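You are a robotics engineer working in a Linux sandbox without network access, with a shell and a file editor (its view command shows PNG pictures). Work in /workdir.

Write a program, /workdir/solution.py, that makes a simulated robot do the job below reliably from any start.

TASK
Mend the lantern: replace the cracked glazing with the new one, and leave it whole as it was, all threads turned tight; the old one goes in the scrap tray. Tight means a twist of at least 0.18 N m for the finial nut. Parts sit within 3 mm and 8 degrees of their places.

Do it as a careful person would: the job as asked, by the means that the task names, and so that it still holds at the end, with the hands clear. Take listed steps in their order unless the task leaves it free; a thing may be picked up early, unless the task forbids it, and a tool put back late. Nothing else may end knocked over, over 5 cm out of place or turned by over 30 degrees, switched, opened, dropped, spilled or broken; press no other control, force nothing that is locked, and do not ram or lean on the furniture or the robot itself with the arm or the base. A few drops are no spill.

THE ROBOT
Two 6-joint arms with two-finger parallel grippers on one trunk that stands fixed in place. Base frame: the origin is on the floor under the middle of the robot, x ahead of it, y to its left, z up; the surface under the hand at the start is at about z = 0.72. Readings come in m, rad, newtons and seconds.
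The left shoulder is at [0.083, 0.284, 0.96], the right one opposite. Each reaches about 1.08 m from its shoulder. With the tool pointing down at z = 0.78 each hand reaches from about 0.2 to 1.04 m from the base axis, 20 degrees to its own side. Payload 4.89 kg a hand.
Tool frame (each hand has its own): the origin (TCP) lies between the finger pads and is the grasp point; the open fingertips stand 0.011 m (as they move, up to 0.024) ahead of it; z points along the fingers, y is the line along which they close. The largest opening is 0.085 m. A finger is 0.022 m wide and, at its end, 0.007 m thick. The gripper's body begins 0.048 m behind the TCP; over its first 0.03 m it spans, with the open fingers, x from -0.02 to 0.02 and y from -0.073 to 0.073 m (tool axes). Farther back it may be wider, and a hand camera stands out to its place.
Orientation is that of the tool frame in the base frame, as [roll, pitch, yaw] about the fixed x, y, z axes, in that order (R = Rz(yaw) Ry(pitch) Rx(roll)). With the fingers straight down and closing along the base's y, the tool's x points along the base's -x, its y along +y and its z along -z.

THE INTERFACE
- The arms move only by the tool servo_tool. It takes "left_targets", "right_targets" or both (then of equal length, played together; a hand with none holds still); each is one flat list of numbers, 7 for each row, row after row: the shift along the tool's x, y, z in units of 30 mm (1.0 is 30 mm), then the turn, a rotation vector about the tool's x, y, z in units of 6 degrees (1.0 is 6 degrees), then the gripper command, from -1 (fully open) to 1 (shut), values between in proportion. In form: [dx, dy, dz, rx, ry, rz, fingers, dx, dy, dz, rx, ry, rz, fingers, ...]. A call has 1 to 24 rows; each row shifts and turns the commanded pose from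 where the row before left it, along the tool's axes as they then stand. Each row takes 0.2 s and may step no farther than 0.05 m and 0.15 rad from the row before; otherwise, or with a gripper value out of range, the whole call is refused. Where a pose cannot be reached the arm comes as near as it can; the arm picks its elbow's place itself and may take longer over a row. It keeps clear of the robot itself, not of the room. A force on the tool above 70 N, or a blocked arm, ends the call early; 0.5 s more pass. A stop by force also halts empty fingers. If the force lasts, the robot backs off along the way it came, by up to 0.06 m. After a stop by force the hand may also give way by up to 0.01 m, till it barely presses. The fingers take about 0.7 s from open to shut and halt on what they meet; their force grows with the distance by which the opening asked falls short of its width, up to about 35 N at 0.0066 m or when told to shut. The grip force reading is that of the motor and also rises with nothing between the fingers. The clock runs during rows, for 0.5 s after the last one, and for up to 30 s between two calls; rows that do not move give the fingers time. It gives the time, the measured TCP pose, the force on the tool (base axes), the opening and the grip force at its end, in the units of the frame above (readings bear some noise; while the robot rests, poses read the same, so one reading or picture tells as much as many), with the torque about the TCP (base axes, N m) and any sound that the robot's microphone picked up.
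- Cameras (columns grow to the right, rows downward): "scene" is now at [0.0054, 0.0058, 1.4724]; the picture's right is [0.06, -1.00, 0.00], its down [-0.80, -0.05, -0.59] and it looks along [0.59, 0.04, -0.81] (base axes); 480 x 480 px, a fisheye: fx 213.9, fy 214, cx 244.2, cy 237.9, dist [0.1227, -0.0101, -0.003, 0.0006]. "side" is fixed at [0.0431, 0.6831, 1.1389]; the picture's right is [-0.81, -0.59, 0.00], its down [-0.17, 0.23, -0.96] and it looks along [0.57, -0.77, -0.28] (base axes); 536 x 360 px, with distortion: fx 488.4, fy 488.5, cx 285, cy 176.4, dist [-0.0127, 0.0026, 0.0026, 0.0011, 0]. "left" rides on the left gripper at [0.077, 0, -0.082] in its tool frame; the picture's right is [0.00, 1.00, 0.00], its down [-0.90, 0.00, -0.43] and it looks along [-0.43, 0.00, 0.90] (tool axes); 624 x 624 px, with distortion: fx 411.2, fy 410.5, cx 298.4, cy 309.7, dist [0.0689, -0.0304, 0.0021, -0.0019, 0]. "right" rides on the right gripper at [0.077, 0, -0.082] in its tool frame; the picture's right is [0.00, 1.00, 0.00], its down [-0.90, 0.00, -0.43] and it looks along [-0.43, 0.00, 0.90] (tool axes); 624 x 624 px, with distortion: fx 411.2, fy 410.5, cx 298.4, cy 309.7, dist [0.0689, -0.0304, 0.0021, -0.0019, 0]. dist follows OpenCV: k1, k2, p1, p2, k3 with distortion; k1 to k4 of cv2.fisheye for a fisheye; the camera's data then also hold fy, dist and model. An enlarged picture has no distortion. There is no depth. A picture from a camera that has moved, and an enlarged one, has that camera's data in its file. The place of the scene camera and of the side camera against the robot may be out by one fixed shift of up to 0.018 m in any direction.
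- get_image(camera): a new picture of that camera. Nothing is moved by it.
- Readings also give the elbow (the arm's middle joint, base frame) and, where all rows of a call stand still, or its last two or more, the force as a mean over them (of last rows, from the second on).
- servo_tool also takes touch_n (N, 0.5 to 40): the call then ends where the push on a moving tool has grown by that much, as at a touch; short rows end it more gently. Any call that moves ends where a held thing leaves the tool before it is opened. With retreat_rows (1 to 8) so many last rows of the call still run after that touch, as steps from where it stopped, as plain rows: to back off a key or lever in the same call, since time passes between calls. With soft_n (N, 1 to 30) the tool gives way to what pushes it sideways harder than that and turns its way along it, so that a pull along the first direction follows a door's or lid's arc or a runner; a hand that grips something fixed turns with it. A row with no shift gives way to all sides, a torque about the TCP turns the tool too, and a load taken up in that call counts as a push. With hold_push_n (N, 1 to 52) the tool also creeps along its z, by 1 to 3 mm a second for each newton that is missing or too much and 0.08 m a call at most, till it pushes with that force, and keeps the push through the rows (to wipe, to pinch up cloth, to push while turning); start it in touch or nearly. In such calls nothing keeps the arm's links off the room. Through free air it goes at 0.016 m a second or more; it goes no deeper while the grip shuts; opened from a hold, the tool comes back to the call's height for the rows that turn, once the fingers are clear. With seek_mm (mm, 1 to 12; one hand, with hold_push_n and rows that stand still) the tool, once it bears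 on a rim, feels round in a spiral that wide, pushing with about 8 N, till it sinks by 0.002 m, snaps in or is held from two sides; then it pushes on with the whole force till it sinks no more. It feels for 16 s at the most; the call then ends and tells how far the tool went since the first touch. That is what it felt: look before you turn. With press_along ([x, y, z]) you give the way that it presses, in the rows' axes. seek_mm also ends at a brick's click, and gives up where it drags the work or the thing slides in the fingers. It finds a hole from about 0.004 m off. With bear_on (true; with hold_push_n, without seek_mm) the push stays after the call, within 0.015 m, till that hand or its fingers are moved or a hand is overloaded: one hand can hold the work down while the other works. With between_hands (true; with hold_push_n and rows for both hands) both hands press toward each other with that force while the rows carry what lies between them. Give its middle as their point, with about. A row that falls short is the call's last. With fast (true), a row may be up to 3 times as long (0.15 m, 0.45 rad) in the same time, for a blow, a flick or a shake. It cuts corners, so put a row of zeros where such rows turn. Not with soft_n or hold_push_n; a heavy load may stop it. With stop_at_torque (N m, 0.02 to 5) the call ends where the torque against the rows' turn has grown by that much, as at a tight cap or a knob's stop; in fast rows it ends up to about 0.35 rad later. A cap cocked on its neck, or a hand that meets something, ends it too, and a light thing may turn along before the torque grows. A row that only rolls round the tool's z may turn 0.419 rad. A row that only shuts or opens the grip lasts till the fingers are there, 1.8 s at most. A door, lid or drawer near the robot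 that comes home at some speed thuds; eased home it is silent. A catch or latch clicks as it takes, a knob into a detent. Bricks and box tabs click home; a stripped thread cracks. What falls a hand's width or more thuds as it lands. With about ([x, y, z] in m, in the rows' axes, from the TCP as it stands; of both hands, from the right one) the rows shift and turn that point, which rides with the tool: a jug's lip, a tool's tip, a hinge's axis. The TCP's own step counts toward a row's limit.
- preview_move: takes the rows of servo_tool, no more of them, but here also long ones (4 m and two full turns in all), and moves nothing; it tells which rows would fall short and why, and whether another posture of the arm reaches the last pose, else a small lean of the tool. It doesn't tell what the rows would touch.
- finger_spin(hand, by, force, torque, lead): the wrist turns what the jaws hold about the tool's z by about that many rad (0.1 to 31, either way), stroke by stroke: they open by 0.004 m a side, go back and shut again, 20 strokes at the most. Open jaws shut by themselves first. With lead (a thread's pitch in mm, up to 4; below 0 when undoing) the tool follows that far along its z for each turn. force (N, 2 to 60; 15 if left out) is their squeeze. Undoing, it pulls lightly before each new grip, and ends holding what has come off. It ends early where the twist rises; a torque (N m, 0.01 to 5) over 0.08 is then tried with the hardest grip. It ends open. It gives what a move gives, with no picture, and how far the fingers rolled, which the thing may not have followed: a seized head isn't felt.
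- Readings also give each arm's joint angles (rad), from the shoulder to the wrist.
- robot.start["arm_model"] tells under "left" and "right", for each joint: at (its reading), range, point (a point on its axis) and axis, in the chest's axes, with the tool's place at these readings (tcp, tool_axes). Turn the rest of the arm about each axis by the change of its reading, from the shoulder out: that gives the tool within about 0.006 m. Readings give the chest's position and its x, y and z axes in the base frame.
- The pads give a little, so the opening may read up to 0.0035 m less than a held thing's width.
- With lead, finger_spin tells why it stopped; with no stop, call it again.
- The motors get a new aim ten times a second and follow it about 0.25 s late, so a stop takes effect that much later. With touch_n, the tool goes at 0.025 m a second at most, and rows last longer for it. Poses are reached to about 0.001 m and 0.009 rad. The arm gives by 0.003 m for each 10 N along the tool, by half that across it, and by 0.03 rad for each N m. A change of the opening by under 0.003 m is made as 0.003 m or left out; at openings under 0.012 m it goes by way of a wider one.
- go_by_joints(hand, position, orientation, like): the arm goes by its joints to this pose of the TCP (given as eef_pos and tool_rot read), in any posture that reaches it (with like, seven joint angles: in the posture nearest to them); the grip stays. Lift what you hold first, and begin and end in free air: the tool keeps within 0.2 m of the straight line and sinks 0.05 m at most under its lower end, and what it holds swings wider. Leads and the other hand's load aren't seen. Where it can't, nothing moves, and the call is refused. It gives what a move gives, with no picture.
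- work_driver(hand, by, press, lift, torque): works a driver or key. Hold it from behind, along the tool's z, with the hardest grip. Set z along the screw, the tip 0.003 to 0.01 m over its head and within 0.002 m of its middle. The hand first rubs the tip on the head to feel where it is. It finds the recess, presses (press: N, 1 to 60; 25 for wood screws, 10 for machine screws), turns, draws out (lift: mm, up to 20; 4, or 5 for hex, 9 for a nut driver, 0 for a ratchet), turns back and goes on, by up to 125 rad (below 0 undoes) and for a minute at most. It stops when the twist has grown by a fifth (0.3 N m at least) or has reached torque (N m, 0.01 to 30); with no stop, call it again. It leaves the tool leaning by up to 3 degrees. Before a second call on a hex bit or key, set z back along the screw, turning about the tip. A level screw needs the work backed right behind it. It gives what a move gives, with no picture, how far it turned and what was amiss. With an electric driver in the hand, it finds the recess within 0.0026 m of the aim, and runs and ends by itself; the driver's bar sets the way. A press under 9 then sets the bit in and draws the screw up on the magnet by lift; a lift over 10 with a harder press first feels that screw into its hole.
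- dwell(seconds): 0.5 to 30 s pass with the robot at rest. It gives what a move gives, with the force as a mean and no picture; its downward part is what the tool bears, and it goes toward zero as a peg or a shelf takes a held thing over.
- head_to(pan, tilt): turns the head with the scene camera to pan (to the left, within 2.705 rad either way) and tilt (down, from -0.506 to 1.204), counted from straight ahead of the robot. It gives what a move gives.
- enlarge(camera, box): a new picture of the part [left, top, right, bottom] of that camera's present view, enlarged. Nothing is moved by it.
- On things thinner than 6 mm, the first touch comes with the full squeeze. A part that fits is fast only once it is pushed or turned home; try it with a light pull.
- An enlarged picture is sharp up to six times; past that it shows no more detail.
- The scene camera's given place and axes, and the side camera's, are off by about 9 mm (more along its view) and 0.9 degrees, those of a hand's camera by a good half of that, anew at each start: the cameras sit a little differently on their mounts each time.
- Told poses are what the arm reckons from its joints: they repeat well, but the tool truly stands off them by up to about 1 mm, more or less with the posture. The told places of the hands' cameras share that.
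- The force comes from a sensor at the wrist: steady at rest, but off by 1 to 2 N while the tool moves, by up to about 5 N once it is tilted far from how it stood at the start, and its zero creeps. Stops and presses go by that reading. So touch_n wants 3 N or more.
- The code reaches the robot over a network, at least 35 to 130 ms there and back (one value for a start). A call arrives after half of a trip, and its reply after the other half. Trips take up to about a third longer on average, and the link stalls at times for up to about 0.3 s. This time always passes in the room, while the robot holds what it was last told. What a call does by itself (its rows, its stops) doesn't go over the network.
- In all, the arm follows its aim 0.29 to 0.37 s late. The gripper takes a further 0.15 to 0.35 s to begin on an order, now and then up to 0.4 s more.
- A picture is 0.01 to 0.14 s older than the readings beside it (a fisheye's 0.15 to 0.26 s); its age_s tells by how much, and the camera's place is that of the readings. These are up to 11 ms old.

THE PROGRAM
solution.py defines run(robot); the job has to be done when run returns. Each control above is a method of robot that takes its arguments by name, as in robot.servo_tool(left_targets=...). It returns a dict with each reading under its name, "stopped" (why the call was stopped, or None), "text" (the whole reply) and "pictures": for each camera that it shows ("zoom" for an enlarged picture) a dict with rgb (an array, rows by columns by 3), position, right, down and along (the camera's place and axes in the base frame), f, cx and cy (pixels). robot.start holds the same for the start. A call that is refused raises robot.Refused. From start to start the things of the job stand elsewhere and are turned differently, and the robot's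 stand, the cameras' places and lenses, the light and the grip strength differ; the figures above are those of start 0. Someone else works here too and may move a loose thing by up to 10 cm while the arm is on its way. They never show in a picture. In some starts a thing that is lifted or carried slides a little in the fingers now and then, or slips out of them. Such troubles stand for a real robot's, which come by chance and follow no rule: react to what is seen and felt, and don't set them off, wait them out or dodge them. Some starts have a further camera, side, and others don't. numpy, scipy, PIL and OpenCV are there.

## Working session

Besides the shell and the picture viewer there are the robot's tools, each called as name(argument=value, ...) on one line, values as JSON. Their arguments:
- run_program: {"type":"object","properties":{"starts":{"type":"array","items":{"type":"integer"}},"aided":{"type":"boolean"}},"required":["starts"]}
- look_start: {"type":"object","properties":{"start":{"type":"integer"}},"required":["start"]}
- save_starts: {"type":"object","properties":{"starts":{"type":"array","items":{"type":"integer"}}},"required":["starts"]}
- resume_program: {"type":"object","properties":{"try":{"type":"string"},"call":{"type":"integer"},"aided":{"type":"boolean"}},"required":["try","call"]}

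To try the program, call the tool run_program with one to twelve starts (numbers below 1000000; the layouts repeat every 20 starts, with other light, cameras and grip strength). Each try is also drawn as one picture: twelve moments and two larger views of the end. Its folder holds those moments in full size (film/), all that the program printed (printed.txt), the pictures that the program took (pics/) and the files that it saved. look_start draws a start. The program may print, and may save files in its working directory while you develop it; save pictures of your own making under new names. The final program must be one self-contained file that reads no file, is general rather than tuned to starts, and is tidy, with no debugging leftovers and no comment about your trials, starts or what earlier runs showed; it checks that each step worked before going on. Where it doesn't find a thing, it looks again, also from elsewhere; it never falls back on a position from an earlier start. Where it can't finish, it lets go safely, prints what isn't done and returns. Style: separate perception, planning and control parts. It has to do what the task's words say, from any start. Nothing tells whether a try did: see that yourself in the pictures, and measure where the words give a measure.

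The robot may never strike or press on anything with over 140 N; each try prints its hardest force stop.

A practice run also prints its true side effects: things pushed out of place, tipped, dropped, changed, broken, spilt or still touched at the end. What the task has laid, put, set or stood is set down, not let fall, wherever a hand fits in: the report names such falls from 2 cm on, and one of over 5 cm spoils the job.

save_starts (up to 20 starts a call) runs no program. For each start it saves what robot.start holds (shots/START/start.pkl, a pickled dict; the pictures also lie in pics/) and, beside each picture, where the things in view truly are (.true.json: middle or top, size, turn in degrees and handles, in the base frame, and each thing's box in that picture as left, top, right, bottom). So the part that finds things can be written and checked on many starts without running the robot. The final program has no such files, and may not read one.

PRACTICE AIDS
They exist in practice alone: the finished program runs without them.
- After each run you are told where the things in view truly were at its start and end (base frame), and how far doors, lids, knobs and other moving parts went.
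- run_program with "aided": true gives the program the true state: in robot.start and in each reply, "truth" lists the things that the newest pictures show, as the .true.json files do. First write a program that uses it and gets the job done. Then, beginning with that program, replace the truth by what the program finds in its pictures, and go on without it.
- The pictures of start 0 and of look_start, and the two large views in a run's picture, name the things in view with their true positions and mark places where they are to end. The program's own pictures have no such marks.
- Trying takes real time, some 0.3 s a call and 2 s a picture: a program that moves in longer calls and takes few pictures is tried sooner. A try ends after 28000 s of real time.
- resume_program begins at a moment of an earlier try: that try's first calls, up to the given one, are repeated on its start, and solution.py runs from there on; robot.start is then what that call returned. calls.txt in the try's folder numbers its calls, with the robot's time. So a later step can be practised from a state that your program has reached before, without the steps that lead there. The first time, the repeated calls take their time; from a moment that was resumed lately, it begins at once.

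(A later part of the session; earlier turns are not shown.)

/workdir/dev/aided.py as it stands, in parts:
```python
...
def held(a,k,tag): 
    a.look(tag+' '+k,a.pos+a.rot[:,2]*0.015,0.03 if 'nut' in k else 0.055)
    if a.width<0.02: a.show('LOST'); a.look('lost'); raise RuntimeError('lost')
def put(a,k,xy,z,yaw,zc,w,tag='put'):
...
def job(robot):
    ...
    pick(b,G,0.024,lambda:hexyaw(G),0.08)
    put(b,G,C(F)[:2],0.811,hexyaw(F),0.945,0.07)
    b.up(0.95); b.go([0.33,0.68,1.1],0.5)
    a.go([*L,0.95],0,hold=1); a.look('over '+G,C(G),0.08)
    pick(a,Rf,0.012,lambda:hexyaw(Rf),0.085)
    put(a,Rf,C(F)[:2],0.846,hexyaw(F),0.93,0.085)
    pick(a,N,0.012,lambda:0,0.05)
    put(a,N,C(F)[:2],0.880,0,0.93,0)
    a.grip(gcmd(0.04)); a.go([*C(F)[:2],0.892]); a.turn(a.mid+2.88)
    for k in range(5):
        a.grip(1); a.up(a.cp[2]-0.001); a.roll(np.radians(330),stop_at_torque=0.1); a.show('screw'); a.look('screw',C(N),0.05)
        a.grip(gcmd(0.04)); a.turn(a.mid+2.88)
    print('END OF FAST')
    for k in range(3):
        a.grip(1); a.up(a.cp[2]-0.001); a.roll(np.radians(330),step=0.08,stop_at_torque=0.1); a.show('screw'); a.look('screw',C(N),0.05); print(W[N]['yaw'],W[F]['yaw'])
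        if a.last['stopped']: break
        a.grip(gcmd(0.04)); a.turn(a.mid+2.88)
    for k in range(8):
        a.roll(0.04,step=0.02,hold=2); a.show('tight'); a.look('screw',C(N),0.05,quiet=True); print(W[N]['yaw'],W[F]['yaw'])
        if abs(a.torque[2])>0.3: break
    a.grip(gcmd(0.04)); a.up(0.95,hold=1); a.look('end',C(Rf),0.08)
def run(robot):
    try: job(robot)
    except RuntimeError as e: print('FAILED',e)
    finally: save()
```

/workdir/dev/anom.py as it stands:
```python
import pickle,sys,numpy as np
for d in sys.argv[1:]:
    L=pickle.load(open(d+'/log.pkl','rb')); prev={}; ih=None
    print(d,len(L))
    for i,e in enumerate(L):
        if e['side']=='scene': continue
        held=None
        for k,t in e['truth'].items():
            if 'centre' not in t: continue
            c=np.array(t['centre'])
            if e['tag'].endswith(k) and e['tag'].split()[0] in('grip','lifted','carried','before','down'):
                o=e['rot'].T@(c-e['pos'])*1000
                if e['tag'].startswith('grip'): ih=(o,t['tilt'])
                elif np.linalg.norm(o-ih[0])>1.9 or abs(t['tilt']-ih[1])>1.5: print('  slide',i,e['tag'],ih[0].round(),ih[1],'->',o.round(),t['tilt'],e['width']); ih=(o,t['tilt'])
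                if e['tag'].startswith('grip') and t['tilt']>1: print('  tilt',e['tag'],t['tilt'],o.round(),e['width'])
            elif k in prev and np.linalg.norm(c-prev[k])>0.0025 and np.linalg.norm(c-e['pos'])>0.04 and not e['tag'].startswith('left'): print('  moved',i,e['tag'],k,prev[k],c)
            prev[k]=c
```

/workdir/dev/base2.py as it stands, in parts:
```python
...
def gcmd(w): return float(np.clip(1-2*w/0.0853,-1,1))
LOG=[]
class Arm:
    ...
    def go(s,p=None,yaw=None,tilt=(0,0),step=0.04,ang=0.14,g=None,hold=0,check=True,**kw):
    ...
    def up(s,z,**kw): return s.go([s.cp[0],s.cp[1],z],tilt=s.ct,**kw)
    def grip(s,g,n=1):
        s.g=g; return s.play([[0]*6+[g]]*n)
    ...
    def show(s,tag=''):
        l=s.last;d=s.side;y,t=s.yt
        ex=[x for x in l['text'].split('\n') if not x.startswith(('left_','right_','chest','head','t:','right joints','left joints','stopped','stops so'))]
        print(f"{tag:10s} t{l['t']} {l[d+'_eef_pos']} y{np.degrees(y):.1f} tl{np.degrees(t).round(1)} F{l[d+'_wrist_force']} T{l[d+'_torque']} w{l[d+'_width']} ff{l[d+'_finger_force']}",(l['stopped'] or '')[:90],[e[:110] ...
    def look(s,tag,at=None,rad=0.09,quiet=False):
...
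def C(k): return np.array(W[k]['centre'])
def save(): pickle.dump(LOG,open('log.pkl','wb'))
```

resume_program(try="008_start0", call=160, aided=true)

```text
start 0: the program ran to its end; ended at 625 s after 233 calls; force stops 0; side effects: lantern finial is still touched; picture: runs/010_start0/film.png
truly, at the start (base frame, m): new glazing middle [0.504, 0.278, 0.757], turned 34.0 degrees; lantern roof middle [0.49, 0.05, 0.846], turned -90.0 degrees; finial nut middle [0.49, 0.05, 0.874], turned -90.0 degrees; cracked glazing middle [0.49, 0.05, 0.811], turned -90.0 degrees; lantern scrap top [0.49, -0.115, 0.733], turned -90.0 degrees; scrap tray middle [0.49, -0.115, 0.74], turned -90.0 degrees; lantern foot middle [0.49, 0.05, 0.799], turned -90.0 degrees; stern lantern board middle [0.54, 0.05, 0.724], turned -90.0 degrees; stern lantern leaflet middle [0.818, 0.104, 0.853], turned -86.0 degrees
truly, at the end (base frame, m): new glazing middle [0.49, 0.051, 0.811], turned 31.0 degrees; lantern roof middle [0.49, 0.051, 0.846], turned -89.0 degrees; finial nut middle [0.49, 0.051, 0.874], turned -141.0 degrees; cracked glazing middle [0.489, -0.115, 0.761], turned -90.0 degrees; lantern scrap top [0.49, -0.115, 0.733], turned -90.0 degrees; lantern foot middle [0.49, 0.051, 0.799], turned -89.0 degrees; stern lantern board middle [0.54, 0.05, 0.724], turned -90.0 degrees; scrap tray middle [0.49, -0.115, 0.74], turned -90.0 degrees; stern lantern leaflet middle [0.818, 0.104, 0.853], turned -86.0 degrees
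 since the first touch: [-0.0008, -0.0015, -0.0042]') [0.49  0.05  0.846] 0 [0.491 0.05 ]
lanter [0.1 0. ] 7 h 5.5 [-0.2 -0.1  0.7] ('seek h 5.0', array([-0.7,  0. ]), array([ 2. , -0.9, -0.1]), 'the right tool went since the first touch: [-0.0008, 0.0001, -0.0002]') [0.49  0.05  0.851] 1 [0.491 0.05 ]
put        t416.3 [0.4915, 0.0505, 0.851] y0.1 tl[ 0.1 -0.2] F[-0.1, -0.9, -0.2] T[0.1, 0.04, 0.0] w0.056 ff33.3 stopped in row 9 (right hand): the force on the tool changed by as much as was asked; the  
grip finial nut t431.2 [0.6048, -0.15, 0.7564] y0.1 tl[0.1 0.3] F[0.3, -1.3, -1.0] T[0.21, 0.06, -0.01] w0.0256 ff34.9  
finial [ 1.5 -0.1] 0 h 4.0 [ 1.1 -0.7 -0.3] ('seek h -0.4', array([-1. ,  0.4]), array([ 1.3, -4.2,  0.9]), 'the right tool went since the first touch: [-0.0024, 0.0007, -0.0045]') [0.491 0.05  0.88 ] 0 [0.491 0.05 ]
finial [-0.1  1.9] 0 h 3.6 [0.2 0.3 0.3] ('seek h -0.9', array([-1.3,  0.8]), array([ 0. , -0.6,  1.5]), 'the right tool went since the first touch: [-0.0013, -0.0013, -0.0043]') [0.49  0.051 0.88 ] 0 [0.49  0.051]
finial [2.  0.1] 0 h 4.1 [-0.2 -0.3  0. ] ('seek h -0.2', array([-0.3, -0.1]), array([ 0. , -2.3,  0.7]), 'the right tool went since the first touch: [-0.0027, -0.0004, -0.0043]') [0.49  0.051 0.88 ] 0 [0.49  0.051]
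finial [0.7 3.5] 0 h 3.5 [ 0.4 -0.8  0.6] ('seek h -0.9', array([-0.7,  0.1]), array([ 0. , -0.6,  1.1]), 'the right tool went since the first touch: [-0.0012, -0.0035, -0.0043]') [0.49  0.051 0.88 ] 0 [0.49  0.051]
finial [ 4.2 -0.2] 0 h 4.1 [ 0.6 -1.7  0.4] ('seek h -0.2', array([-0.6, -0.2]), array([0.5, 0.2, 1.1]), 'the right tool went since the first touch: [-0.0047, -0.0005, -0.0043]') [0.49  0.051 0.88 ] 0 [0.49  0.051]
put        t520.5 [0.4895, 0.0506, 0.8914] y-0.0 tl[0.  0.1] F[0.2, -0.7, 0.1] T[0.12, 0.08, -0.01] w0.0252 ff34.8 stopped in row 9 (right hand): the force on the tool changed by as much as was asked; the  
stop       t602.0 [0.4903, 0.0507, 0.8853] y32.9 tl[0. 0.] F[0.2, -1.4, 0.7] T[0.24, 0.04, -0.24] w0.0252 ff35.1 stopped in row 22 (right hand): the torque grew by the amount asked; the commanded pose is 
tz 0.31 30 -133.0 -89.0 []
tz 0.33 27 -136.0 -89.0 []
tz 0.37 22 -138.0 -89.0 []
tz 0.35 18 -138.0 -89.0 []
tz 0.28 14 -139.0 -89.0 []
tz 0.2 10 -139.0 -89.0 []
tz 0.13 6 -139.0 -89.0 []
tz 0.11 2 -139.0 -89.0 []
tz 0.12 -2 -139.0 -89.0 []
tz 0.25 -6 -139.0 -89.0 []
tz 0.36 -10 -140.0 -89.0 []
tz 0.32 -14 -140.0 -89.0 []
tz 0.27 -18 -141.0 -89.0 []
tz 0.22 -22 -141.0 -89.0 []
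```

```bash
cd /workdir; grep -v -e ^put -e ^grip -e ^tz runs/010_start0/printed.txt | sed 's/np.float64//g; s/array//g' | cut -c1-230
```

```text
new gl [1.7 0.4] 0 h -0.8 [-0.6 -0.7  0.9]  [0.49  0.05  0.811] 0 [0.49 0.05]
new gl [0.4 1.9] 0 h 0.5 [ 0.5 -4.   1.1]  [0.49  0.051 0.811] 0 [0.49 0.05]
new gl [2.3 1.7] 0 h -0.1 [-0.7 -1.5  1.1]  [0.49  0.05  0.811] 0 [0.49 0.05]
new gl [0.9 4.2] 0 h 7.2 [ 0.5 -0.9  0.7] ('seek h -0.2', ([1.3, 0.7]), ([ 0.2, -0.6,  1.5]), 'the left tool went since the first touch: [-0.0002, -0.0033, -0.007]') [0.49  0.051 0.811] 0 [0.49 0.05]
new gl [ 0.  -0.1] 4 h 5.1 [ 0.  -1.   0.5] ('seek h -0.3', ([0.8, 0.2]), ([ 0.4, -0.4,  1.1]), 'the left tool went since the first touch: [0.0002, 0.0002, -0.0055]') [0.49  0.05  0.811] 0 [0.49 0.05]
new gl [0.7 1.5] 7 h 6.6 [ 0.4 -1.   0.6] ('seek h 6.2', ([ 1.2, -0.1]), ([ 1.3, -0.1,  8.4]), 'the left tool went since the first touch: [0.0003, -0.0009, -0.0003]') [0.49  0.05  0.817] 1 [0.49 0.05]
lanter [ 0.8 -0.6] 0 h -0.3 [ 0.  -1.1  0.1]  [0.491 0.05  0.846] 0 [0.49 0.05]
lanter [0.8 1.7] 0 h 21.6 [-0.1 -0.7 -0.5] ('seek h -7.7', ([0.4, 0.9]), ([ 0.5, -0.7, -0.3]), 'the right tool went since the first touch: [0.0001, -0.0001, -0.0076]') [0.49  0.051 0.846] 0 [0.49  0.051]
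lanter [ 2.7 -0.5] 0 h 0.4 [-3.6 -1.7 -0.6]  [0.491 0.051 0.847] 2 [0.491 0.051]
lanter [ 4.3 -0.6] 0 h 35.9 [ 0.6 -1.1  0. ] ('seek h 0.0', ([-0.4, -0.4]), ([ 0.2, -0.9,  0.7]), 'the right tool went since the first touch: [-0.0047, -0.0002, -0.0358]') [0.491 0.051 0.846] 1 [0.491 0.051]
lanter [-0.1  3.8] 0 h 36.3 [ 0.2 -0.7 -0.1] ('seek h 0.2', ([-0.3,  0.4]), ([ 0. , -1.6,  1. ]), 'the right tool went since the first touch: [0.0, -0.0035, -0.0361]') [0.491 0.051 0.846] 0 [0.491 0.051]
lanter [0.2 0.1] 4 h 4.8 [ 0.6 -0.5 -0.4] ('seek h 0.6', ([-0.7, -1.3]), ([ 0.6,  0.7, -0.8]), 'the right tool went since the first touch: [-0.0008, -0.0015, -0.0042]') [0.49  0.05  0.846] 0 [0.491 0.05 ]
lanter [0.1 0. ] 7 h 5.5 [-0.2 -0.1  0.7] ('seek h 5.0', ([-0.7,  0. ]), ([ 2. , -0.9, -0.1]), 'the right tool went since the first touch: [-0.0008, 0.0001, -0.0002]') [0.49  0.05  0.851] 1 [0.491 0.05 ]
finial [ 1.5 -0.1] 0 h 4.0 [ 1.1 -0.7 -0.3] ('seek h -0.4', ([-1. ,  0.4]), ([ 1.3, -4.2,  0.9]), 'the right tool went since the first touch: [-0.0024, 0.0007, -0.0045]') [0.491 0.05  0.88 ] 0 [0.491 0.05 ]
finial [-0.1  1.9] 0 h 3.6 [0.2 0.3 0.3] ('seek h -0.9', ([-1.3,  0.8]), ([ 0. , -0.6,  1.5]), 'the right tool went since the first touch: [-0.0013, -0.0013, -0.0043]') [0.49  0.051 0.88 ] 0 [0.49  0.051]
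finial [2.  0.1] 0 h 4.1 [-0.2 -0.3  0. ] ('seek h -0.2', ([-0.3, -0.1]), ([ 0. , -2.3,  0.7]), 'the right tool went since the first touch: [-0.0027, -0.0004, -0.0043]') [0.49  0.051 0.88 ] 0 [0.49  0.051]
finial [0.7 3.5] 0 h 3.5 [ 0.4 -0.8  0.6] ('seek h -0.9', ([-0.7,  0.1]), ([ 0. , -0.6,  1.1]), 'the right tool went since the first touch: [-0.0012, -0.0035, -0.0043]') [0.49  0.051 0.88 ] 0 [0.49  0.051]
finial [ 4.2 -0.2] 0 h 4.1 [ 0.6 -1.7  0.4] ('seek h -0.2', ([-0.6, -0.2]), ([0.5, 0.2, 1.1]), 'the right tool went since the first touch: [-0.0047, -0.0005, -0.0043]') [0.49  0.051 0.88 ] 0 [0.49  0.051]
stop       t602.0 [0.4903, 0.0507, 0.8853] y32.9 tl[0. 0.] F[0.2, -1.4, 0.7] T[0.24, 0.04, -0.24] w0.0252 ff35.1 stopped in row 22 (right hand): the torque grew by the amount asked; the commanded pose is 
```

```bash
cd /workdir; python3 - <<'EOF'
s=open('dev/aided.py').read()
s=s.replace("a.show('LOST'); a.look('lost'); raise","a.show('LOST'); a.r.dwell(seconds=2); a.up(1.0,g=-1); a.look('lost'); a.r.enlarge(camera='scene',box=[140,130,350,340]); raise")
s=s.replace("""def run(robot):
    try: job(robot)
    except RuntimeError as e: print('FAILED',e)
    finally: save()""","""def run(robot):
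    import contextlib
    try:
        with open('out.txt','w') as f, contextlib.redirect_stdout(f): job(robot)
    except RuntimeError as e: print('FAILED',e,LOG[-2]['tag'])
    finally: save()""")
s=s[:s.index("    a.grip(gcmd(0.04)); a.go([*C(F)[:2],0.892])")]+"    a.grip(gcmd(0.04)); a.up(0.95,hold=1); a.look('end',C(Rf),0.08)\n"+s[s.index('def run(robot)'):]
open('dev/aided2.py','w').write(s)
EOF
cat dev/base2.py dev/aided2.py > solution.py
```

```text
(no output)
```

run_program(starts=[4,25,46,67,9,30,51,72,13,35,56,77], aided=true)

```text
start 4: the program ran to its end; ended at 294 s after 223 calls; force stops 0; side effects: none; picture: runs/011_start4/film.png
truly, at the start (base frame, m): new glazing middle [0.627, 0.238, 0.757], turned -107.0 degrees; lantern roof middle [0.64, 0.05, 0.846], turned -90.0 degrees; finial nut middle [0.64, 0.05, 0.874], turned -90.0 degrees; cracked glazing middle [0.64, 0.05, 0.811], turned -90.0 degrees; lantern scrap top [0.64, -0.115, 0.733], turned -90.0 degrees; scrap tray middle [0.64, -0.115, 0.74], turned -90.0 degrees; lantern foot middle [0.64, 0.05, 0.799], turned -90.0 degrees; stern lantern board middle [0.69, 0.05, 0.724], turned -90.0 degrees
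truly, at the end (base frame, m): new glazing middle [0.64, 0.05, 0.811], turned -90.0 degrees; lantern roof middle [0.64, 0.05, 0.846], turned -90.0 degrees; finial nut middle [0.64, 0.05, 0.88], turned -135.0 degrees; cracked glazing middle [0.64, -0.114, 0.761], turned -90.0 degrees; lantern scrap top [0.64, -0.115, 0.733], turned -90.0 degrees; lantern foot middle [0.64, 0.05, 0.799], turned -90.0 degrees; stern lantern board middle [0.69, 0.05, 0.724], turned -90.0 degrees; scrap tray middle [0.64, -0.115, 0.74], turned -90.0 degrees; stern lantern leaflet middle [0.975, 0.036, 0.853], turned -91.0 degrees

start 25: the program ran to its end; ended at 298 s after 223 calls; force stops 0; side effects: none; picture: runs/011_start25/film.png
truly, at the start (base frame, m): new glazing middle [0.689, 0.259, 0.757], turned 131.0 degrees; lantern roof middle [0.69, 0.05, 0.846], turned -90.0 degrees; finial nut middle [0.69, 0.05, 0.874], turned -90.0 degrees; cracked glazing middle [0.69, 0.05, 0.811], turned -90.0 degrees; lantern scrap top [0.69, -0.115, 0.733], turned -90.0 degrees; scrap tray middle [0.69, -0.115, 0.74], turned -90.0 degrees; lantern foot middle [0.69, 0.05, 0.799], turned -90.0 degrees; stern lantern board middle [0.74, 0.05, 0.724], turned -90.0 degrees
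truly, at the end (base frame, m): new glazing middle [0.691, 0.05, 0.811], turned 150.0 degrees; lantern roof middle [0.691, 0.051, 0.846], turned -90.0 degrees; finial nut middle [0.428, -0.076, 0.735], turned 107.0 degrees; cracked glazing middle [0.69, -0.115, 0.761], turned -90.0 degrees; lantern scrap top [0.69, -0.115, 0.733], turned -90.0 degrees; lantern foot middle [0.69, 0.05, 0.799], turned -90.0 degrees; stern lantern board middle [0.74, 0.05, 0.724], turned -90.0 degrees; scrap tray middle [0.69, -0.115, 0.74], turned -90.0 degrees; stern lantern leaflet middle [1.011, 0.011, 0.853], turned -93.0 degrees

start 46: the program ran to its end; ended at 298 s after 223 calls; force stops 0; side effects: none; picture: runs/011_start46/film.png
truly, at the start (base frame, m): new glazing middle [0.692, 0.25, 0.757], turned 126.0 degrees; lantern roof middle [0.69, 0.05, 0.846], turned -90.0 degrees; finial nut middle [0.69, 0.05, 0.874], turned -90.0 degrees; cracked glazing middle [0.69, 0.05, 0.811], turned -90.0 degrees; lantern scrap top [0.69, -0.115, 0.733], turned -90.0 degrees; scrap tray middle [0.69, -0.115, 0.74], turned -90.0 degrees; lantern foot middle [0.69, 0.05, 0.799], turned -90.0 degrees; stern lantern board middle [0.74, 0.05, 0.724], turned -90.0 degrees
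truly, at the end (base frame, m): new glazing middle [0.686, 0.044, 0.815], turned 150.0 degrees; lantern roof middle [0.69, 0.05, 0.859], turned -89.0 degrees; finial nut middle [0.688, 0.05, 0.887], turned -135.0 degrees; cracked glazing middle [0.69, -0.115, 0.761], turned -90.0 degrees; lantern scrap top [0.69, -0.115, 0.733], turned -90.0 degrees; lantern foot middle [0.69, 0.05, 0.799], turned -90.0 degrees; stern lantern board middle [0.74, 0.05, 0.724], turned -90.0 degrees; scrap tray middle [0.69, -0.115, 0.74], turned -90.0 degrees; stern lantern leaflet middle [1.02, -0.005, 0.853], turned -93.0 degrees

start 67: the program ran to its end; ended at 279 s after 217 calls; force stops 0; side effects: none; picture: runs/011_start67/film.png
truly, at the start (base frame, m): new glazing middle [0.523, 0.047, 0.757], turned 160.0 degrees; lantern roof middle [0.49, -0.1, 0.846], turned -90.0 degrees; finial nut middle [0.49, -0.1, 0.874], turned -90.0 degrees; cracked glazing middle [0.49, -0.1, 0.811], turned -90.0 degrees; lantern scrap top [0.49, -0.265, 0.733], turned -90.0 degrees; stern lantern leaflet middle [0.808, -0.024, 0.853], turned -91.0 degrees; lantern foot middle [0.49, -0.1, 0.799], turned -90.0 degrees; scrap tray middle [0.49, -0.265, 0.74], turned -90.0 degrees; stern lantern board middle [0.54, -0.1, 0.724], turned -90.0 degrees
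truly, at the end (base frame, m): new glazing middle [0.49, -0.1, 0.811], turned 150.0 degrees; lantern roof middle [0.49, -0.1, 0.846], turned -90.0 degrees; finial nut middle [0.49, -0.1, 0.88], turned -135.0 degrees; cracked glazing middle [0.489, -0.265, 0.761], turned -90.0 degrees; lantern scrap top [0.49, -0.265, 0.733], turned -90.0 degrees; lantern foot middle [0.49, -0.1, 0.799], turned -90.0 degrees; stern lantern board middle [0.54, -0.1, 0.724], turned -90.0 degrees; scrap tray middle [0.49, -0.265, 0.74], turned -90.0 degrees; stern lantern leaflet middle [0.808, -0.024, 0.853], turned -91.0 degrees

start 9: the program ran to its end; ended at 272 s after 217 calls; force stops 0; side effects: none; picture: runs/011_start9/film.png
truly, at the start (base frame, m): new glazing middle [0.524, 0.158, 0.757], turned -118.0 degrees; lantern roof middle [0.49, 0.05, 0.846], turned -90.0 degrees; finial nut middle [0.49, 0.05, 0.874], turned -90.0 degrees; cracked glazing middle [0.49, 0.05, 0.811], turned -90.0 degrees; lantern scrap top [0.49, -0.115, 0.733], turned -90.0 degrees; scrap tray middle [0.49, -0.115, 0.74], turned -90.0 degrees; stern lantern leaflet middle [0.803, 0.023, 0.853], turned -86.0 degrees; lantern foot middle [0.49, 0.05, 0.799], turned -90.0 degrees
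truly, at the end (base frame, m): new glazing middle [0.49, 0.05, 0.811], turned -90.0 degrees; lantern roof middle [0.49, 0.05, 0.846], turned -90.0 degrees; finial nut middle [0.49, 0.05, 0.88], turned -138.0 degrees; cracked glazing middle [0.489, -0.116, 0.761], turned -90.0 degrees; lantern scrap top [0.49, -0.115, 0.733], turned -90.0 degrees; lantern foot middle [0.49, 0.05, 0.799], turned -90.0 degrees; stern lantern board middle [0.54, 0.05, 0.724], turned -90.0 degrees; scrap tray middle [0.49, -0.115, 0.74], turned -90.0 degrees; stern lantern leaflet middle [0.803, 0.023, 0.853], turned -86.0 degrees

start 30: the program ran to its end; ended at 292 s after 223 calls; force stops 0; side effects: none; picture: runs/011_start30/film.png
truly, at the start (base frame, m): new glazing middle [0.425, 0.118, 0.757], turned -143.0 degrees; lantern roof middle [0.49, -0.05, 0.846], turned -90.0 degrees; finial nut middle [0.49, -0.05, 0.874], turned -90.0 degrees; cracked glazing middle [0.49, -0.05, 0.811], turned -90.0 degrees; lantern scrap top [0.49, -0.215, 0.733], turned -90.0 degrees; stern lantern leaflet middle [0.795, -0.093, 0.853], turned -95.0 degrees; scrap tray middle [0.49, -0.215, 0.74], turned -90.0 degrees; lantern foot middle [0.49, -0.05, 0.799], turned -90.0 degrees; stern lantern board middle [0.54, -0.05, 0.724], turned -90.0 degrees
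truly, at the end (base frame, m): new glazing middle [0.49, -0.05, 0.811], turned -150.0 degrees; lantern roof middle [0.49, -0.05, 0.846], turned -90.0 degrees; finial nut middle [0.49, -0.05, 0.88], turned -135.0 degrees; cracked glazing middle [0.49, -0.215, 0.761], turned -90.0 degrees; lantern scrap top [0.49, -0.215, 0.733], turned -90.0 degrees; lantern foot middle [0.49, -0.05, 0.799], turned -90.0 degrees; stern lantern board middle [0.54, -0.05, 0.724], turned -90.0 degrees; scrap tray middle [0.49, -0.215, 0.74], turned -90.0 degrees; stern lantern leaflet middle [0.795, -0.093, 0.853], turned -95.0 degrees

start 51: the program ran to its end; ended at 283 s after 223 calls; force stops 0; side effects: none; picture: runs/011_start51/film.png
truly, at the start (base frame, m): new glazing middle [0.685, 0.216, 0.757], turned -136.0 degrees; lantern roof middle [0.64, 0.05, 0.846], turned -90.0 degrees; finial nut middle [0.64, 0.05, 0.874], turned -90.0 degrees; cracked glazing middle [0.64, 0.05, 0.811], turned -90.0 degrees; lantern scrap top [0.64, -0.115, 0.733], turned -90.0 degrees; scrap tray middle [0.64, -0.115, 0.74], turned -90.0 degrees; lantern foot middle [0.64, 0.05, 0.799], turned -90.0 degrees
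truly, at the end (base frame, m): new glazing middle [0.64, 0.05, 0.811], turned -150.0 degrees; lantern roof middle [0.64, 0.05, 0.846], turned -90.0 degrees; finial nut middle [0.64, 0.05, 0.88], turned -136.0 degrees; cracked glazing middle [0.64, -0.116, 0.761], turned -90.0 degrees; lantern scrap top [0.64, -0.115, 0.733], turned -90.0 degrees; lantern foot middle [0.64, 0.05, 0.799], turned -90.0 degrees; stern lantern board middle [0.69, 0.05, 0.724], turned -90.0 degrees; scrap tray middle [0.64, -0.115, 0.74], turned -90.0 degrees; stern lantern leaflet middle [0.967, 0.112, 0.853], turned -89.0 degrees

start 72: the program ran to its end; ended at 225 s after 162 calls; force stops 0; side effects: none; picture: runs/011_start72/film.png
truly, at the start (base frame, m): new glazing middle [0.519, 0.1, 0.757], turned 124.0 degrees; lantern roof middle [0.54, -0.1, 0.846], turned -90.0 degrees; finial nut middle [0.54, -0.1, 0.874], turned -90.0 degrees; cracked glazing middle [0.54, -0.1, 0.811], turned -90.0 degrees; lantern scrap top [0.54, -0.265, 0.733], turned -90.0 degrees; scrap tray middle [0.54, -0.265, 0.74], turned -90.0 degrees; lantern foot middle [0.54, -0.1, 0.799], turned -90.0 degrees; stern lantern board middle [0.59, -0.1, 0.724], turned -90.0 degrees
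truly, at the end (base frame, m): new glazing middle [0.531, 0.047, 0.757], turned 126.0 degrees; lantern roof middle [0.655, -0.19, 0.742], turned -90.0 degrees; finial nut middle [0.655, -0.3, 0.744], turned -135.0 degrees; cracked glazing middle [0.54, -0.266, 0.761], turned -90.0 degrees; lantern scrap top [0.54, -0.265, 0.733], turned -90.0 degrees; lantern foot middle [0.54, -0.1, 0.799], turned -90.0 degrees; stern lantern board middle [0.59, -0.1, 0.724], turned -90.0 degrees; scrap tray middle [0.54, -0.265, 0.74], turned -90.0 degrees; stern lantern leaflet middle [0.881, -0.059, 0.853], turned -89.0 degrees
FAILED lost carried new glazing

start 13: the program ran to its end; ended at 293 s after 217 calls; force stops 0; side effects: none; picture: runs/011_start13/film.png
truly, at the start (base frame, m): new glazing middle [0.558, 0.121, 0.757], turned -152.0 degrees; lantern roof middle [0.54, 0.0, 0.846], turned -90.0 degrees; finial nut middle [0.54, 0.0, 0.874], turned -90.0 degrees; cracked glazing middle [0.54, 0.0, 0.811], turned -90.0 degrees; lantern scrap top [0.54, -0.165, 0.733], turned -90.0 degrees; scrap tray middle [0.54, -0.165, 0.74], turned -90.0 degrees; lantern foot middle [0.54, 0.0, 0.799], turned -90.0 degrees; stern lantern board middle [0.59, 0.0, 0.724], turned -90.0 degrees
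truly, at the end (base frame, m): new glazing middle [0.539, 0.0, 0.811], turned -150.0 degrees; lantern roof middle [0.539, 0.0, 0.846], turned -90.0 degrees; finial nut middle [0.54, 0.0, 0.88], turned -135.0 degrees; cracked glazing middle [0.539, -0.166, 0.761], turned -90.0 degrees; lantern scrap top [0.54, -0.165, 0.733], turned -90.0 degrees; lantern foot middle [0.54, 0.0, 0.799], turned -90.0 degrees; stern lantern board middle [0.59, 0.0, 0.724], turned -90.0 degrees; scrap tray middle [0.54, -0.165, 0.74], turned -90.0 degrees; stern lantern leaflet middle [0.86, 0.018, 0.853], turned -95.0 degrees

start 35: the program ran to its end; ended at 116 s after 72 calls; force stops 0; side effects: none; picture: runs/011_start35/film.png
truly, at the start (base frame, m): new glazing middle [0.625, 0.142, 0.757], turned -19.0 degrees; lantern roof middle [0.59, 0.0, 0.846], turned -90.0 degrees; finial nut middle [0.59, 0.0, 0.874], turned -90.0 degrees; cracked glazing middle [0.59, 0.0, 0.811], turned -90.0 degrees; lantern scrap top [0.59, -0.165, 0.733], turned -90.0 degrees; scrap tray middle [0.59, -0.165, 0.74], turned -90.0 degrees; lantern foot middle [0.59, 0.0, 0.799], turned -90.0 degrees
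truly, at the end (base frame, m): new glazing middle [0.625, 0.142, 0.757], turned -19.0 degrees; lantern roof middle [0.59, 0.0, 0.846], turned -90.0 degrees; finial nut middle [0.59, 0.0, 0.88], turned 57.0 degrees; cracked glazing middle [0.59, 0.0, 0.811], turned -90.0 degrees; lantern scrap top [0.59, -0.165, 0.733], turned -90.0 degrees; lantern foot middle [0.59, 0.0, 0.799], turned -90.0 degrees; stern lantern board middle [0.64, 0.0, 0.724], turned -90.0 degrees; scrap tray middle [0.59, -0.165, 0.74], turned -90.0 degrees; stern lantern leaflet middle [0.889, -0.064, 0.853], turned -92.0 degrees
FAILED lost lifted finial nut

start 56: the program ran to its end; ended at 300 s after 223 calls; force stops 0; side effects: none; picture: runs/011_start56/film.png
truly, at the start (base frame, m): new glazing middle [0.588, 0.197, 0.757], turned -3.0 degrees; lantern roof middle [0.59, 0.0, 0.846], turned -90.0 degrees; finial nut middle [0.59, 0.0, 0.874], turned -90.0 degrees; cracked glazing middle [0.59, 0.0, 0.811], turned -90.0 degrees; lantern scrap top [0.59, -0.165, 0.733], turned -90.0 degrees; scrap tray middle [0.59, -0.165, 0.74], turned -90.0 degrees; lantern foot middle [0.59, 0.0, 0.799], turned -90.0 degrees; stern lantern board middle [0.64, 0.0, 0.724], turned -90.0 degrees; stern lantern leaflet middle [0.897, -0.114, 0.853], turned -87.0 degrees
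truly, at the end (base frame, m): new glazing middle [0.59, 0.0, 0.811], turned -30.0 degrees; lantern roof middle [0.59, 0.0, 0.846], turned -90.0 degrees; finial nut middle [0.59, 0.0, 0.88], turned -134.0 degrees; cracked glazing middle [0.59, -0.165, 0.761], turned -90.0 degrees; lantern scrap top [0.59, -0.165, 0.733], turned -90.0 degrees; lantern foot middle [0.59, 0.0, 0.799], turned -90.0 degrees; stern lantern board middle [0.64, 0.0, 0.724], turned -90.0 degrees; scrap tray middle [0.59, -0.165, 0.74], turned -90.0 degrees; stern lantern leaflet middle [0.897, -0.114, 0.853], turned -87.0 degrees

start 77: the program ran to its end; ended at 292 s after 217 calls; force stops 0; side effects: none; picture: runs/011_start77/film.png
truly, at the start (base frame, m): new glazing middle [0.423, 0.191, 0.757], turned -131.0 degrees; lantern roof middle [0.49, 0.0, 0.846], turned -90.0 degrees; finial nut middle [0.49, 0.0, 0.874], turned -90.0 degrees; cracked glazing middle [0.49, 0.0, 0.811], turned -90.0 degrees; lantern scrap top [0.49, -0.165, 0.733], turned -90.0 degrees; stern lantern leaflet middle [0.802, 0.107, 0.853], turned -85.0 degrees; scrap tray middle [0.49, -0.165, 0.74], turned -90.0 degrees; lantern foot middle [0.49, 0.0, 0.799], turned -90.0 degrees; stern lantern board middle [0.54, 0.0, 0.724], turned -90.0 degrees
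truly, at the end (base frame, m): new glazing middle [0.49, 0.0, 0.811], turned -150.0 degrees; lantern roof middle [0.489, 0.0, 0.846], turned -90.0 degrees; finial nut middle [0.49, 0.0, 0.88], turned -135.0 degrees; cracked glazing middle [0.49, -0.165, 0.761], turned -90.0 degrees; lantern scrap top [0.49, -0.165, 0.733], turned -90.0 degrees; lantern foot middle [0.49, 0.0, 0.799], turned -90.0 degrees; stern lantern board middle [0.54, 0.0, 0.724], turned -90.0 degrees; scrap tray middle [0.49, -0.165, 0.74], turned -90.0 degrees; stern lantern leaflet middle [0.802, 0.107, 0.853], turned -85.0 degrees
```

```bash
cd /workdir; python3 dev/anom.py runs/011*; grep -A2 LOST runs/011*/out.txt | cut -c1-300
```

```text
runs/011_start13 76
runs/011_start25 78
  moved 46 near new glazing new glazing [0.689 0.259 0.757] [0.667 0.201 0.757]
  moved 77 end finial nut [0.689 0.05  0.884] [ 0.428 -0.076  0.735]
runs/011_start30 78
  moved 57 near lantern roof lantern roof [ 0.604 -0.141  0.742] [ 0.623 -0.065  0.742]
runs/011_start35 14
  slide 12 lifted finial nut [ 0.  0. 12.] 0 -> [ 0. -0. 50.] 0 0.0
runs/011_start4 78
  moved 57 near lantern roof lantern roof [ 0.755 -0.041  0.742] [0.772 0.015 0.742]
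runs/011_start46 78
  moved 46 near new glazing new glazing [0.692 0.25  0.757] [0.755 0.19  0.757]
runs/011_start51 78
  moved 67 near finial nut finial nut [ 0.756 -0.149  0.744] [ 0.732 -0.1    0.744]
runs/011_start56 78
  moved 46 near new glazing new glazing [0.588 0.197 0.757] [0.552 0.147 0.757]
runs/011_start67 76
runs/011_start72 52
  slide 25 before lantern roof [ 0.  0. 12.] 0 -> [ 1.  0. 17.] 1 0.0559
  slide 35 before cracked glazing [-0.  0. 24.] 0 -> [-0. -0. 31.] 0 0.0499
  slide 50 carried new glazing [ 2. -1. 26.] 0 -> [ 15.  81. 188.] 0 0.0
runs/011_start77 76
runs/011_start9 76
runs/011_start35/out.txt:LOST       t111.9 [0.5902, 0.0003, 0.9297] y-0.2 tl[ 0. -0.] F[0.2, -0.1, 0.0] T[0.01, 0.0, -0.03] w0.0 ff28.5  
runs/011_start35/out.txt-    lost 
--
runs/011_start72/out.txt:LOST       t220.3 [0.5339, -0.0348, 0.9452] y-8.5 tl[-0.1 -0.1] F[-0.4, -0.3, -0.4] T[0.05, -0.06, 0.0] w0.0 ff4.7 stopped in row 5 (left hand): the held thing left the tool; the commanded pose is now the  ['heard: thud']
runs/011_start72/out.txt-    lost 
```

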